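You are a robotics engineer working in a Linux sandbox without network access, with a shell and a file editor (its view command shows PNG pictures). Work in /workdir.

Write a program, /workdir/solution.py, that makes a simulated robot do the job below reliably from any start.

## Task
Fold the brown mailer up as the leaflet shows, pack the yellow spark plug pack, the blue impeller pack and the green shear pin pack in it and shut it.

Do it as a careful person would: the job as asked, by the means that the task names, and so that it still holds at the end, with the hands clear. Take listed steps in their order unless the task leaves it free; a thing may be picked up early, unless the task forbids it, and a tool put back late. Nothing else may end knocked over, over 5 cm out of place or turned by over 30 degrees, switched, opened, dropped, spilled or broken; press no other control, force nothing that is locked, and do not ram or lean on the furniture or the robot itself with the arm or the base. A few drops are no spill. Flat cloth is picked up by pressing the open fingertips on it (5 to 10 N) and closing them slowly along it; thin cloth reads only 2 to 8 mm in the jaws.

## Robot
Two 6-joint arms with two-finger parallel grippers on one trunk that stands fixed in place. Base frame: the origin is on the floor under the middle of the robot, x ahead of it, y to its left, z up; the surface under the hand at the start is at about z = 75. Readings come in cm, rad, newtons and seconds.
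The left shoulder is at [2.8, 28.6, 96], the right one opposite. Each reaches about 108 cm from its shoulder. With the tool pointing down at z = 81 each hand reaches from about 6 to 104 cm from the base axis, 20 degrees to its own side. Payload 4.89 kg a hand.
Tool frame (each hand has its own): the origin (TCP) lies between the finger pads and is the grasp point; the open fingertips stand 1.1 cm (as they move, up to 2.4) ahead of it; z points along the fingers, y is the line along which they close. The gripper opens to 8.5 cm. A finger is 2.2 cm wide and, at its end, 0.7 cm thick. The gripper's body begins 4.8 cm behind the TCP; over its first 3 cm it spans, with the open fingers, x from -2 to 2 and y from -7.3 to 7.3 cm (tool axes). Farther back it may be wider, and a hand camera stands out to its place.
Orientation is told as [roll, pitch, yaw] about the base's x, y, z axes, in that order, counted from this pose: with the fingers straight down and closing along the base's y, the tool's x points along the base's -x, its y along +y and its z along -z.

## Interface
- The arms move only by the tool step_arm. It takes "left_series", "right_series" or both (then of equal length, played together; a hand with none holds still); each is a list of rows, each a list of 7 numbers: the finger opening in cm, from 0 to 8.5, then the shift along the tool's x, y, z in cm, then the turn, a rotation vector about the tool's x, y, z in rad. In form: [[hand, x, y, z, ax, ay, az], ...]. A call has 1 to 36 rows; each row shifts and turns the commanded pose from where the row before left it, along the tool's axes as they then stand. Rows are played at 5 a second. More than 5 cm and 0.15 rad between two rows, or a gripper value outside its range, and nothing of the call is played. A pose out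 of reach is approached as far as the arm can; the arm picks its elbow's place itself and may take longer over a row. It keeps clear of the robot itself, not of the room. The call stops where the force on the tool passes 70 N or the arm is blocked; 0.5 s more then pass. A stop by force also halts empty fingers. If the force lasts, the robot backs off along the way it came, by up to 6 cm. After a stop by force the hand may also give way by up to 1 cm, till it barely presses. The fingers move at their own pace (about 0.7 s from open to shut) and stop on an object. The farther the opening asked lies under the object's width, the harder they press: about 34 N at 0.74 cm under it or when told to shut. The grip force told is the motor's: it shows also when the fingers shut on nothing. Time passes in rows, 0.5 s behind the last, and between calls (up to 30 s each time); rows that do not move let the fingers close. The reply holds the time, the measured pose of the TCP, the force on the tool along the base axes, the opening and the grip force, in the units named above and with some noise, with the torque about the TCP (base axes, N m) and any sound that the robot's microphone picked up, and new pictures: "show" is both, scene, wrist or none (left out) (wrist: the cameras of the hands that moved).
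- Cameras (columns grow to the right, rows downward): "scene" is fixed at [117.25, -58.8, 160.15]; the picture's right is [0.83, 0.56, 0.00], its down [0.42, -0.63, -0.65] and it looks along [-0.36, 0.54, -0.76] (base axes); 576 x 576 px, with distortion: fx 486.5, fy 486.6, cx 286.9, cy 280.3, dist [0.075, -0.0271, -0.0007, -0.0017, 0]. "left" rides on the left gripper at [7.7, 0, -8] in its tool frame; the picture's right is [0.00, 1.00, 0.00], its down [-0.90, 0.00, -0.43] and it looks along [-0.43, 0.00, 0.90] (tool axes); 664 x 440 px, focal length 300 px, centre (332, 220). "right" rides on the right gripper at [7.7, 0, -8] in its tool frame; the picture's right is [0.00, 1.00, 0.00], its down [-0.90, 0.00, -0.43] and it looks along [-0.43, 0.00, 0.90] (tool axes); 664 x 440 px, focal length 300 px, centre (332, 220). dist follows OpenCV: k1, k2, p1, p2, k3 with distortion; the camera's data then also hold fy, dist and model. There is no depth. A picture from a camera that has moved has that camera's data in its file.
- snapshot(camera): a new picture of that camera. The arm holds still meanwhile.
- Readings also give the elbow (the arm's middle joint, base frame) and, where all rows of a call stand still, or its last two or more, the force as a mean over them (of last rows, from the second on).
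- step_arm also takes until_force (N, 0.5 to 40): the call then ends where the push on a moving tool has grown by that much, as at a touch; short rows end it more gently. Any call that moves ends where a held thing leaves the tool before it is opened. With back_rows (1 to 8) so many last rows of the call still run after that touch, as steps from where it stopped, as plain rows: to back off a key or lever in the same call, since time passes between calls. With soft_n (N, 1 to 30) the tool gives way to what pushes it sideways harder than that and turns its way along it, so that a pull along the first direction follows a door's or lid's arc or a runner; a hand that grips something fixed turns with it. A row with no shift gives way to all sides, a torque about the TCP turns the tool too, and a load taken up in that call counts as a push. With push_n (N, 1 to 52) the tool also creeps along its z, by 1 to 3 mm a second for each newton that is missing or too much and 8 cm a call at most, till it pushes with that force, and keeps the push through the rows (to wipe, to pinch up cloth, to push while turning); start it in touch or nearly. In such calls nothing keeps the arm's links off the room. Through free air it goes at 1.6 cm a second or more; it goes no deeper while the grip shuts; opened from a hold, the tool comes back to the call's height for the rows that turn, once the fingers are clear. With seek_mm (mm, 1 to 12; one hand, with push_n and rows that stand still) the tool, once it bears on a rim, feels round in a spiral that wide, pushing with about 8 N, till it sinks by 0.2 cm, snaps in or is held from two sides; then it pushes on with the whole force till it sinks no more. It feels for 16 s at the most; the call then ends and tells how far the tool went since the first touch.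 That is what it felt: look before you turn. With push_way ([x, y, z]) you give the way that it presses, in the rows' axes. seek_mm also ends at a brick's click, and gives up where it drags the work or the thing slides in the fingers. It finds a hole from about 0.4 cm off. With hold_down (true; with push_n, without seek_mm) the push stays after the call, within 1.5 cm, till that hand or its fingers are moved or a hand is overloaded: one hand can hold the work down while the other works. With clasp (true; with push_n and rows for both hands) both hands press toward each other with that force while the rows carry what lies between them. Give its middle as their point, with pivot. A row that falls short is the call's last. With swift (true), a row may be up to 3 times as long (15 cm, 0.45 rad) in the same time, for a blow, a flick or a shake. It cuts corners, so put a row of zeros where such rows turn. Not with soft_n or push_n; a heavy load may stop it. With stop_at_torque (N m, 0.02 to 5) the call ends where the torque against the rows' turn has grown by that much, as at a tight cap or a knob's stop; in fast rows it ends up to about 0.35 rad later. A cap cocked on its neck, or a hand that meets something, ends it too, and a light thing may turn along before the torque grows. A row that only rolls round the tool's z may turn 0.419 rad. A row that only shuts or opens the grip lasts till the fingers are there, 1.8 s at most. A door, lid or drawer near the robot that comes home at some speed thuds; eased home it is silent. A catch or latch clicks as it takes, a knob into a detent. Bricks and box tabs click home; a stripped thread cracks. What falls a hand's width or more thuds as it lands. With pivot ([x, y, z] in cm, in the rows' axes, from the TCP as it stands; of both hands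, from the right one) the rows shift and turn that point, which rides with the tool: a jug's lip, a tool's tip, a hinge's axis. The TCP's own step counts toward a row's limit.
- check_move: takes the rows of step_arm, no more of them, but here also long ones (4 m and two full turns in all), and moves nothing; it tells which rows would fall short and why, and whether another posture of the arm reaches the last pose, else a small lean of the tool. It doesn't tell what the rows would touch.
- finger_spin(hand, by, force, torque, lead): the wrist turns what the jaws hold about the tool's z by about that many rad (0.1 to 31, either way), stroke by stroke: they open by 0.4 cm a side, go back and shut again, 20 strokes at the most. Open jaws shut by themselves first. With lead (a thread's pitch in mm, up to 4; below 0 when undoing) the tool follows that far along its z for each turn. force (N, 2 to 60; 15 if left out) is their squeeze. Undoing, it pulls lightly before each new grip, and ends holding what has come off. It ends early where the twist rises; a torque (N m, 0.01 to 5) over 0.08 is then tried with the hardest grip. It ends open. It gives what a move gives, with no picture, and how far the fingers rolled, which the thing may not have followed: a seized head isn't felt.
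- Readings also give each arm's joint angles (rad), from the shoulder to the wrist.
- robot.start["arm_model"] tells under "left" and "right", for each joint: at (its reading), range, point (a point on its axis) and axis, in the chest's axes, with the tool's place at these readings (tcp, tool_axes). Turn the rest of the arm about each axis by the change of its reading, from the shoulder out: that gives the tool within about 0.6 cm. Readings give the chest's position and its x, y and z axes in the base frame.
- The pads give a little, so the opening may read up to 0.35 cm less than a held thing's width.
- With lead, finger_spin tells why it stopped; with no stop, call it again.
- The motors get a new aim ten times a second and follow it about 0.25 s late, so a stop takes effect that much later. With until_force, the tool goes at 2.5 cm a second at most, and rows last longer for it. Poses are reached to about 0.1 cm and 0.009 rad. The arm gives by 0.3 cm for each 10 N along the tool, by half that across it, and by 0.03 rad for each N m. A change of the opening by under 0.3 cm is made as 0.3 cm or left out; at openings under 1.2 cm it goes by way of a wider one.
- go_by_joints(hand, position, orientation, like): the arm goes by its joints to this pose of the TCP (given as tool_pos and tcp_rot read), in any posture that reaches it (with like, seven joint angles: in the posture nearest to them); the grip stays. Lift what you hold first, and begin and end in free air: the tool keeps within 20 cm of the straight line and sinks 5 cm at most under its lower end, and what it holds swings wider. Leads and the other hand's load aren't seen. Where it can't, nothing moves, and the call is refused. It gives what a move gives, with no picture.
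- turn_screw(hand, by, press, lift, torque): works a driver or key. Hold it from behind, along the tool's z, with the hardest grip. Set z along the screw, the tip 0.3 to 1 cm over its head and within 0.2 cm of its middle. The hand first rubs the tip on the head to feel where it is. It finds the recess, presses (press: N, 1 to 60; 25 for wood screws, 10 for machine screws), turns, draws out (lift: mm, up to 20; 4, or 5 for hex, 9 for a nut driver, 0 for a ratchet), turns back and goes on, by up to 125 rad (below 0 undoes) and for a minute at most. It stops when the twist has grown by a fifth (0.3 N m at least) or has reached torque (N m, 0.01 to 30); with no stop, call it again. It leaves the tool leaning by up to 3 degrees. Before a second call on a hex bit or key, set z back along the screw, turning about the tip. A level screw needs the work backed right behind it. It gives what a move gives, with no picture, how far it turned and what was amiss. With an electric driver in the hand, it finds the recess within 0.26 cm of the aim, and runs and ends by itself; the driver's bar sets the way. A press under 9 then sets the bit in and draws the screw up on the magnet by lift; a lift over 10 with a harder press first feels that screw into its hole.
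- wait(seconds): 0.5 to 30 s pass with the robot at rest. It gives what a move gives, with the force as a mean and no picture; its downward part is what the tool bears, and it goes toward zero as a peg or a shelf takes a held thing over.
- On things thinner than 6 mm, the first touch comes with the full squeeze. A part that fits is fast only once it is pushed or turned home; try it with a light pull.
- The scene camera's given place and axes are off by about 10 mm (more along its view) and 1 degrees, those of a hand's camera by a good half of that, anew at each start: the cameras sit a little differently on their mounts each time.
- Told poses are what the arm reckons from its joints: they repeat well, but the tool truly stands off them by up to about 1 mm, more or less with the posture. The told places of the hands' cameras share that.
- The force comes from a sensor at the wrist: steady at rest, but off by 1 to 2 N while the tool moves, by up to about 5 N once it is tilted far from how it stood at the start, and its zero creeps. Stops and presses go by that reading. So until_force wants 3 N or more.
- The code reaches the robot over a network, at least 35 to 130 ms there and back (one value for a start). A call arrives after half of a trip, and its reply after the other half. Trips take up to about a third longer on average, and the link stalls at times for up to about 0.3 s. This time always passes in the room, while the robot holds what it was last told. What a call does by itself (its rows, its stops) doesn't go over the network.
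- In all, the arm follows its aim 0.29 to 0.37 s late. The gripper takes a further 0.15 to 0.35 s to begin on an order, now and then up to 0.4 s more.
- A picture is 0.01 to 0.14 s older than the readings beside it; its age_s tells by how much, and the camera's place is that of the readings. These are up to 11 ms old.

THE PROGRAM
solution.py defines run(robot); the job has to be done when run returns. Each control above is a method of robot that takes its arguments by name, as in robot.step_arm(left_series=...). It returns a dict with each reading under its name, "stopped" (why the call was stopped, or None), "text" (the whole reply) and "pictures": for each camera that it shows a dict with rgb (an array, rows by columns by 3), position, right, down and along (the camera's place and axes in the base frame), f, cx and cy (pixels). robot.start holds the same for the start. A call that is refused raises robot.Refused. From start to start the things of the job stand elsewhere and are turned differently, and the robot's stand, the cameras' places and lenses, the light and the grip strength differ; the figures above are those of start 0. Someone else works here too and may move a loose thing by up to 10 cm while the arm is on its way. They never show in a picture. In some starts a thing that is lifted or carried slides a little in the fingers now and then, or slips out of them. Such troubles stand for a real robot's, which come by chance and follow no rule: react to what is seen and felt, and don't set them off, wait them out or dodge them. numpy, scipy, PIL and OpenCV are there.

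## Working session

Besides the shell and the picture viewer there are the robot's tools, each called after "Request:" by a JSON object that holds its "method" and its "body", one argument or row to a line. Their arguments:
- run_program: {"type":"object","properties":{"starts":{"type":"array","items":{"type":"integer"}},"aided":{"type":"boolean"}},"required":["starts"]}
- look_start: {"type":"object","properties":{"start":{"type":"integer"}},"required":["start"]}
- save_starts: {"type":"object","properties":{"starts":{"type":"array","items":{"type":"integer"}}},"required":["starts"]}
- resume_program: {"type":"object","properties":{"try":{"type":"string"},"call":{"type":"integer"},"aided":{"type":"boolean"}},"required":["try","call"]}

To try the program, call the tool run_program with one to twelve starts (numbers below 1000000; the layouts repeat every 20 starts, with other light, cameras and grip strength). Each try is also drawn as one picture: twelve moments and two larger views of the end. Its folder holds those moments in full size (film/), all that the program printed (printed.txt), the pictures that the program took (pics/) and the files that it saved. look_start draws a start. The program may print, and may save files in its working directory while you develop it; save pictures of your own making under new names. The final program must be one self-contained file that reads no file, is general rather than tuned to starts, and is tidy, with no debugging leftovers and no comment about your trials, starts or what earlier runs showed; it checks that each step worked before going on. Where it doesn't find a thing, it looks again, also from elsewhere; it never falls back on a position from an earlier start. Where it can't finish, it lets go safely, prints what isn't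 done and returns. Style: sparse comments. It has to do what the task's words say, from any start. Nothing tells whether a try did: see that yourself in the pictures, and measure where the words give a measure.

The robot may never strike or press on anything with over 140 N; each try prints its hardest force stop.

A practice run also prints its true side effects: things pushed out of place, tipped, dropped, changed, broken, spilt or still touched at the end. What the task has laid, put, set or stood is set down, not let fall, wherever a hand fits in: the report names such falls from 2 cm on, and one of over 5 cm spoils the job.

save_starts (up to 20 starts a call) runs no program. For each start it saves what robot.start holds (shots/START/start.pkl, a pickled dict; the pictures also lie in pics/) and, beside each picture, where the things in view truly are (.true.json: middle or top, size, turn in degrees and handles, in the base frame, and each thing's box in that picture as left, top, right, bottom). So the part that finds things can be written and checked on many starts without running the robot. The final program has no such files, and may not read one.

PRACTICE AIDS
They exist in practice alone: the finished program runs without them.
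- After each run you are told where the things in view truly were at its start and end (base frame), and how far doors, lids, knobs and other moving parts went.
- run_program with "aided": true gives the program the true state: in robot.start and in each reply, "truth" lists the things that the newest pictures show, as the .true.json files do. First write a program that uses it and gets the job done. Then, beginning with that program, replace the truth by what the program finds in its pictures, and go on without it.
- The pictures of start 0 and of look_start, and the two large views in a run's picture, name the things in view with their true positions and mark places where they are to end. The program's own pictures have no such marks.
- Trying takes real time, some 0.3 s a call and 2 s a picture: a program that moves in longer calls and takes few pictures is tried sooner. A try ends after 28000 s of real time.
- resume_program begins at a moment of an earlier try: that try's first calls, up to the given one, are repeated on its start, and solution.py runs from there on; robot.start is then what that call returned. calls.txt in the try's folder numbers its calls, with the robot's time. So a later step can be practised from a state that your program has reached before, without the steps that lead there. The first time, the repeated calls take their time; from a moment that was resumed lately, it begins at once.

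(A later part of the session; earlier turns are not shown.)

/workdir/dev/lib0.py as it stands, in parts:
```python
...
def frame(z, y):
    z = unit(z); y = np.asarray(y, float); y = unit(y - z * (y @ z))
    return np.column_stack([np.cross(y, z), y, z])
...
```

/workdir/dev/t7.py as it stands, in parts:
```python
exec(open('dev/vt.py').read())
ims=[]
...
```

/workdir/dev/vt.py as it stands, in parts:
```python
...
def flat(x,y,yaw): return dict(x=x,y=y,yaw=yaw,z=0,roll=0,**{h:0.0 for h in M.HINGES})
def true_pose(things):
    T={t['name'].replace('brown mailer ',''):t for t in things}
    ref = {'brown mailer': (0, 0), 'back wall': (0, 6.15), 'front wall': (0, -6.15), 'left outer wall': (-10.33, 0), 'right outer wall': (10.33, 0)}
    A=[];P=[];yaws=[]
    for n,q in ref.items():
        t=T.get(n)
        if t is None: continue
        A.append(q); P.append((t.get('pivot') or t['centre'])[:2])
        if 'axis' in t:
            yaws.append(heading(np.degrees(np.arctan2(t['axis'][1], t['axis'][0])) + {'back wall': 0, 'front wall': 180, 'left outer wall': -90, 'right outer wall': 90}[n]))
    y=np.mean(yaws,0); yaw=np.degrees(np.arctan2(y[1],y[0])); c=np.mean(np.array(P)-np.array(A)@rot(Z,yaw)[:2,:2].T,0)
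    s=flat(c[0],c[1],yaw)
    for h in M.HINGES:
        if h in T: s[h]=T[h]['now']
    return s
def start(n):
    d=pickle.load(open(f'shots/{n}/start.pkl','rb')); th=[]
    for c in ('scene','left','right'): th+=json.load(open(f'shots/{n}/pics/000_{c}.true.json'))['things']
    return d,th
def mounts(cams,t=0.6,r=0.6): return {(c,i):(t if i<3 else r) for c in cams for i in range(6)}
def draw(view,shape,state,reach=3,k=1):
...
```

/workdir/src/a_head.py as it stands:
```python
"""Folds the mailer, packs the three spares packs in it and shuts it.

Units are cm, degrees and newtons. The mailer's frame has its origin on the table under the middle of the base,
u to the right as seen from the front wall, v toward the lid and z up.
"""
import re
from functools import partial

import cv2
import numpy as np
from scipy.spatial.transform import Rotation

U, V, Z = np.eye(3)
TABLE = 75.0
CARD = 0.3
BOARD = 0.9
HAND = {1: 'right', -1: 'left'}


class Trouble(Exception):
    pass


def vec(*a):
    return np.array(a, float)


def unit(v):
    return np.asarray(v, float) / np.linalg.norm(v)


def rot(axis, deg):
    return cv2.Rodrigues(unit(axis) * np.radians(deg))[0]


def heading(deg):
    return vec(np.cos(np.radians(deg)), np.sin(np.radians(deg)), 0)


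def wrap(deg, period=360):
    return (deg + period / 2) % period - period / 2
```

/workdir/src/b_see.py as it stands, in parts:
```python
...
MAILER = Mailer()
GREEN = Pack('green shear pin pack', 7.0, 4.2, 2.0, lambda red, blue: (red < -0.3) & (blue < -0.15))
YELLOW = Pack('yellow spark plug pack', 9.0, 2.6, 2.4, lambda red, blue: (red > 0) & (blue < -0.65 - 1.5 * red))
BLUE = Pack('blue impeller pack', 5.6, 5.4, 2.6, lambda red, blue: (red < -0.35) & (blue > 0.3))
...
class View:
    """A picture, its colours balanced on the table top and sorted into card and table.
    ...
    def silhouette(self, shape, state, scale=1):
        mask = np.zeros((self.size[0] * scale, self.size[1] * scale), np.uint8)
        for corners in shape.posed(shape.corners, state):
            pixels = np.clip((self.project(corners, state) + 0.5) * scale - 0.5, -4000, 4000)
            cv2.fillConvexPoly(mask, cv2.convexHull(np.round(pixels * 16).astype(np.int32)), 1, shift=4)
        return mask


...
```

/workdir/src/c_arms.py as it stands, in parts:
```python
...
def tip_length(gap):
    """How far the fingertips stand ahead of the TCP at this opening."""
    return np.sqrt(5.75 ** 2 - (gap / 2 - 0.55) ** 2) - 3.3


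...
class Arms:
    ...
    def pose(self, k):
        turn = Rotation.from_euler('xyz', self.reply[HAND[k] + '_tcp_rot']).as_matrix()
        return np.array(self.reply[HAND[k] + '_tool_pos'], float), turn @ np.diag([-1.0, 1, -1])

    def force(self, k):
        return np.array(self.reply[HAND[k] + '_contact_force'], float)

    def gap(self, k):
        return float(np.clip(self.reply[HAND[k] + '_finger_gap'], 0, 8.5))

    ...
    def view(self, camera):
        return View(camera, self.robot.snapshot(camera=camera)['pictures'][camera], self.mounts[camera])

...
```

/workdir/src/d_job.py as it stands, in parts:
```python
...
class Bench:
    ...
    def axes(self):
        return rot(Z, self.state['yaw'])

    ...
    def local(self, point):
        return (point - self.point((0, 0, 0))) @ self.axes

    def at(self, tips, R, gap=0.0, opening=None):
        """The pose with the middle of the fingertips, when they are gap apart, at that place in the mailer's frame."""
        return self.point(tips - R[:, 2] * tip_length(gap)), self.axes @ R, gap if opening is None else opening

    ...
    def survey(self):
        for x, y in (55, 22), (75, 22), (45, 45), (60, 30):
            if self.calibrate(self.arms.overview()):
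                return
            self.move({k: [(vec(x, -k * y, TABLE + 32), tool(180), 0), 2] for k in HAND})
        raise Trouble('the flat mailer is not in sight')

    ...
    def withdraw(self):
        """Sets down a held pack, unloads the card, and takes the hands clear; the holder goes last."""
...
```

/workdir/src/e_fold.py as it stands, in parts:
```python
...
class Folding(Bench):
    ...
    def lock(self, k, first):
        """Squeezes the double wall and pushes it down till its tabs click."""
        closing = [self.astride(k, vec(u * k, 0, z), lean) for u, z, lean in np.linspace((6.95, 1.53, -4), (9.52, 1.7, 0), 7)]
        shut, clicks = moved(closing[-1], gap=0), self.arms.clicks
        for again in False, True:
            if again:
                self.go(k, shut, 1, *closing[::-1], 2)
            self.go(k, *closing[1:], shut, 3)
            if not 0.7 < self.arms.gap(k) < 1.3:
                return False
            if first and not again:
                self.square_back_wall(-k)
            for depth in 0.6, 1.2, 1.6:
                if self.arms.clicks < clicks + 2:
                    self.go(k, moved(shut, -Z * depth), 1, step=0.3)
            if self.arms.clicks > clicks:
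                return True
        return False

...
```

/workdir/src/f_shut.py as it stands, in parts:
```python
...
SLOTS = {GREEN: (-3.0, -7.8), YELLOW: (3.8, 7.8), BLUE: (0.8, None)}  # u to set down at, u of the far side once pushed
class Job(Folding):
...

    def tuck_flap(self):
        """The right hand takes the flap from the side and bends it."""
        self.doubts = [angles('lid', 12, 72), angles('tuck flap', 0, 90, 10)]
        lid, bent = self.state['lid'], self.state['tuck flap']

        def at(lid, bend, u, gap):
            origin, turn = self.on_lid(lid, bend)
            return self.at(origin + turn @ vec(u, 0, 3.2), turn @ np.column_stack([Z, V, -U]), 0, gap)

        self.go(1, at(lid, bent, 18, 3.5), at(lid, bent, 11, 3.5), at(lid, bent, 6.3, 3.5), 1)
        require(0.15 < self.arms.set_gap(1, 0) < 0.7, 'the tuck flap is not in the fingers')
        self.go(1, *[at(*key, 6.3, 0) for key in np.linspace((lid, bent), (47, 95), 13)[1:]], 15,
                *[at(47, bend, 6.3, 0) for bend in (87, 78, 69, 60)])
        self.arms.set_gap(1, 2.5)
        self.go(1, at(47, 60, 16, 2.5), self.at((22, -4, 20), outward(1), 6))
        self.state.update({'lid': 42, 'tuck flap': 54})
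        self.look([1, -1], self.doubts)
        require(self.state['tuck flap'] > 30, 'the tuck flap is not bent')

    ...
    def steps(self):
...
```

```bash
cd /workdir && cat > dev/mock.py <<'E'
"""Offline stand-in: kinematics with joint limits, painted pictures of the belief."""
import sys, pickle, json, traceback, inspect
src=''.join(open(f'src/{n}').read() for n in sorted(__import__('os').listdir('src')))
exec(compile(src,'all.py','exec')); open('/tmp/all.py','w').write(src)
np.set_printoptions(precision=2, suppress=True, linewidth=200)
exec('def true_pose'+open('dev/vt.py').read().split('def true_pose')[1].split('def mounts')[0])
M=MAILER
def flat(x,y,yaw): return dict(x=x,y=y,yaw=yaw,z=0,roll=0,**{h:0.0 for h in M.HINGES})
class Kin:
    def __init__(s,m):
        i=[0,1,3,4,5,6]; s.at=np.array(m['at'])[i]; s.rng=np.array(m['range'])[i]; s.P=np.array(m['point'])[i]+(0,0,96); s.A=np.array(m['axis'])[i]
        s.p=np.array(m['tcp'])+(0,0,96); s.R=np.array(m['tool_axes']).T; s.q=s.at.copy()
    def fk(s,q):
        R=np.eye(3); t=np.zeros(3); P=[];A=[]
        for p,a,d in zip(s.P,s.A,q-s.at):
            P.append(R@p+t); A.append(R@a); T=cv2.Rodrigues(unit(a)*d)[0]; t=t+R@(p-T@p); R=R@T
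        return R@s.p+t,R@s.R,np.array(P),np.array(A)
    def ik(s,p,R):
        for _ in range(12):
            a,B,P,A=s.fk(s.q); e=np.r_[(p-a)/30,Rotation.from_matrix(R@B.T).as_rotvec()]
            if abs(e).max()<1e-4: break
            J=np.vstack([np.cross(A,a-P).T/30,A.T]); s.q=s.q+np.clip(np.linalg.solve(J.T@J+1e-5*np.eye(6),J.T@e),-.3,.3)
        return np.linalg.norm(e[:3])*30,np.min(np.minimum(s.q-s.rng[:,0],s.rng[:,1]-s.q)),np.linalg.svd(J if _ else np.eye(6))[1][-1]
def where():
    return '>'.join(f.function+':'+str(f.lineno) for f in inspect.stack(0)[::-1] if f.filename=='all.py' and f.function not in('run','attempt','go','move'))
class Mock:
    class Refused(Exception): pass
    def __init__(s,n,verbose=False):
        s.start,th=start(n); s.true=true_pose(th); s.kin={h:Kin(s.start['arm_model'][h]) for h in HAND.values()}; s.t=0; s.verbose=verbose
        s.pose={h:[np.array(s.start[h+'_tool_pos']),Rotation.from_euler('xyz',s.start[h+'_tcp_rot']).as_matrix()@np.diag([-1.,1,-1]),8.5] for h in s.kin}
        s.packs={p:dict(x=t['centre'][0],y=t['centre'][1],z=BOARD,yaw=t['yaw']) for p in SLOTS for t in th if t['name']==p.name}
        s.prised=False; s.held=None; s.log=[]; s.calls=0; s.shots=0; s.warned=set()
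    def reply(s,text=''):
        r={'stopped':None,'text':text,'time':s.t}; w=where()
        for h,(p,R,g) in s.pose.items():
            tip=p+R[:,2]*tip_length(g); F=np.zeros(3)
            if 'press' in w and tip[2]-1.1*abs(R[2,0])<75.35: F[2]=30*(75.35-tip[2]+1.1*abs(R[2,0]))
            if 'prise' in w: F=s.job.axes@V*-24*max(0,s.job.local(tip)[1]+13.52)*(abs(s.job.local(tip)[1]+13)<2); s.prised=True
            if g<0.1 and any(k in w for k in('clasp','wings','tuck_flap','square_back')): g=0.32
            if g<0.1 and ('lock' in w and 'square' not in w): g=0.93
            if g<0.1 and s.job.holder and HAND[s.job.holder]==h: g=0.32
            if h=='right':
                if s.held and g>s.held.width:
                    s.packs[s.held].update(z=CARD); s.held=None
                for pk,st in s.packs.items():
                    if not s.held and 1<g<pk.width and np.linalg.norm(tip-vec(st['x'],st['y'],TABLE+st['z']+.6))<1: s.held=pk
                if s.held:
                    g=s.held.width-0.1; s.packs[s.held]=dict(x=tip[0],y=tip[1],z=tip[2]-TABLE-.6,yaw=np.degrees(np.arctan2(R[1,0],R[0,0])))
            r.update({h+'_tool_pos':p,h+'_tcp_rot':Rotation.from_matrix(R@np.diag([-1.,1,-1])).as_euler('xyz'),h+'_contact_force':F,h+'_finger_gap':g})
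        if 'lock' in w and 'square' not in w and s.pose['left'][0][2]+s.pose['right'][0][2]<999 and '0.3' in s.last: r['text']+='heard: click, click'
        return r
    def step_arm(s,**k):
        s.calls+=1; s.last='0.3' if 'lock' in where() and len(list(k.values())[0])<8 and s.job.arms.gap(1)+s.job.arms.gap(-1)>0.9 else ''
        n=0; w=where(); paths={}
        for h in s.kin:
            rs=k.get(h+'_series')
            if rs is None: continue
            json.dumps(rs); n=len(rs); assert 1<=n<=36; paths[h]=[]
            for r in rs:
                assert np.linalg.norm(r[1:4])<=5 and np.linalg.norm(r[4:])<=0.15 and 0<=r[0]<=8.5,r
                p,R,_=s.pose[h]; s.pose[h]=[p+R@r[1:4],R@Rotation.from_rotvec(r[4:]).as_matrix(),r[0]]; paths[h].append(s.pose[h])
                q0=s.kin[h].q.copy(); e,m,sv=s.kin[h].ik(*s.pose[h][:2]); dq=abs(s.kin[h].q-q0).max()
                if (e>0.05 or m<0.04 or dq>0.3) and (w,h) not in s.warned:
                    s.warned.add((w,h)); print(f'   !! {w} {h} err {e:.2f} margin {m:.2f} dq {dq:.2f} q {s.kin[h].q} p {s.pose[h][0]}')
        s.t+=0.2*n+0.7; s.log.append((w,paths,dict(s.job.state),{h:(list(s.pose[h]),s.kin[h].q.copy()) for h in s.kin}))
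        if s.verbose: print(f'{s.calls} t={s.t:.0f} {w} n={n}',*[f'{h[0]} {s.kin[h].q}' for h in paths])
        return s.reply()
    def wait(s,seconds): s.t+=seconds+0.2; return s.reply()
    def snapshot(s,camera):
        s.shots+=1
        if camera=='scene': return {'pictures':{camera:s.start['pictures']['scene']}}
        p,R,_=s.pose[camera]; w=where()
        pic=dict(position=p+R@(7.7,0,-8),right=R@(0,1,0),down=R@unit((-.9,0,-.43)),along=R@unit((-.43,0,.9)),f=300,cx=332,cy=220,rgb=np.zeros((440,664,3),np.uint8))
        pic['rgb'][:]=(125,160,170); v=View(camera,pic,np.zeros(6)); st=dict(s.true if 'survey' in w else s.job.state)
        if s.prised and st['front wall']<9: st['front wall']=16
        if 'tilt' in w:
            f=[f for f in inspect.stack(0) if f.function=='tilt'][0].frame.f_locals; st.update(f['options'][-1])
        if s.job.free is not None and 'survey' not in w: s.job.arms.mounts[camera][:]=0
        pic['rgb'][v.silhouette(MAILER,st)>0]=(200,160,115)
        for pk,c in ((GREEN,(50,150,70)),(YELLOW,(230,190,30)),(BLUE,(50,100,190))):
            if (vec(s.packs[pk]['x'],s.packs[pk]['y'],TABLE)-v.position)@v.axes[2]>5: pic['rgb'][v.silhouette(pk,s.packs[pk])>0]=c
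        return {'pictures':{camera:pic}}
def play(n,verbose=False):
    r=Mock(n,verbose); job=r.job=Job(r); job.survey(); print(n,'start',[round(job.state[k],1) for k in('x','y','yaw')])
    for name,step in job.steps():
        try: step()
        except Trouble as t: print('   TROUBLE',name,t,[f'{f.name}:{f.lineno}' for f in traceback.extract_tb(t.__traceback__)][1:])
        if verbose or len(sys.argv)==2: print(f'{name} t={r.t:.0f} calls={r.calls} shots={r.shots}',[round(job.state[k],1) for k in('x','y','yaw')])
    job.withdraw()
    pickle.dump(r.log,open(f'/tmp/mock{n}.pkl','wb'))
    return r
if __name__=='__main__':
    for n in sys.argv[1:]:
        if n!='-v': play(int(n),'-v' in sys.argv)
E
time python3 dev/mock.py 3
```

```text
3 start [np.float64(52.9), np.float64(18.7), np.float64(-89.4)]
raising the front wall t=56 calls=23 shots=11 [np.float64(52.9), np.float64(18.6), np.float64(-89.4)]
raising the back wall t=125 calls=51 shots=17 [np.float64(52.0), np.float64(18.0), np.float64(-90.0)]
folding the right ears in t=168 calls=64 shots=20 [np.float64(52.0), np.float64(18.0), np.float64(-90.0)]
folding the left ears in t=214 calls=79 shots=22 [np.float64(52.0), np.float64(18.0), np.float64(-90.0)]
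rolling the left side wall t=254 calls=100 shots=25 [np.float64(52.0), np.float64(18.0), np.float64(-90.0)]
rolling the right side wall t=284 calls=117 shots=29 [np.float64(51.9), np.float64(18.0), np.float64(-90.0)]
setting the box ready t=294 calls=123 shots=31 [np.float64(62.0), np.float64(6.0), np.float64(-90.0)]
packing the green shear pin pack t=325 calls=137 shots=35 [np.float64(62.0), np.float64(6.0), np.float64(-90.0)]
packing the yellow spark plug pack t=355 calls=151 shots=39 [np.float64(62.0), np.float64(6.0), np.float64(-90.0)]
   TROUBLE packing the blue impeller pack the blue impeller pack does not lie in the mailer ['pack:961', 'require:454']
packing the blue impeller pack t=381 calls=164 shots=43 [np.float64(62.0), np.float64(6.0), np.float64(-90.0)]
bending the wings t=407 calls=174 shots=47 [np.float64(62.0), np.float64(6.0), np.float64(-90.0)]
   !! tuck_flap:1014 right err 0.00 margin 0.96 dq 0.40 q [-0.16  0.57  1.91  1.31  0.25 -1.5 ] p [ 56.88 -12.68  89.62]
bending the tuck flap t=429 calls=181 shots=49 [np.float64(62.0), np.float64(6.0), np.float64(-90.0)]
shutting the lid t=456 calls=189 shots=51 [np.float64(62.0), np.float64(6.0), np.float64(-90.0)]
real	0m12.850s
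user	0m11.400s
sys	0m1.297s
```

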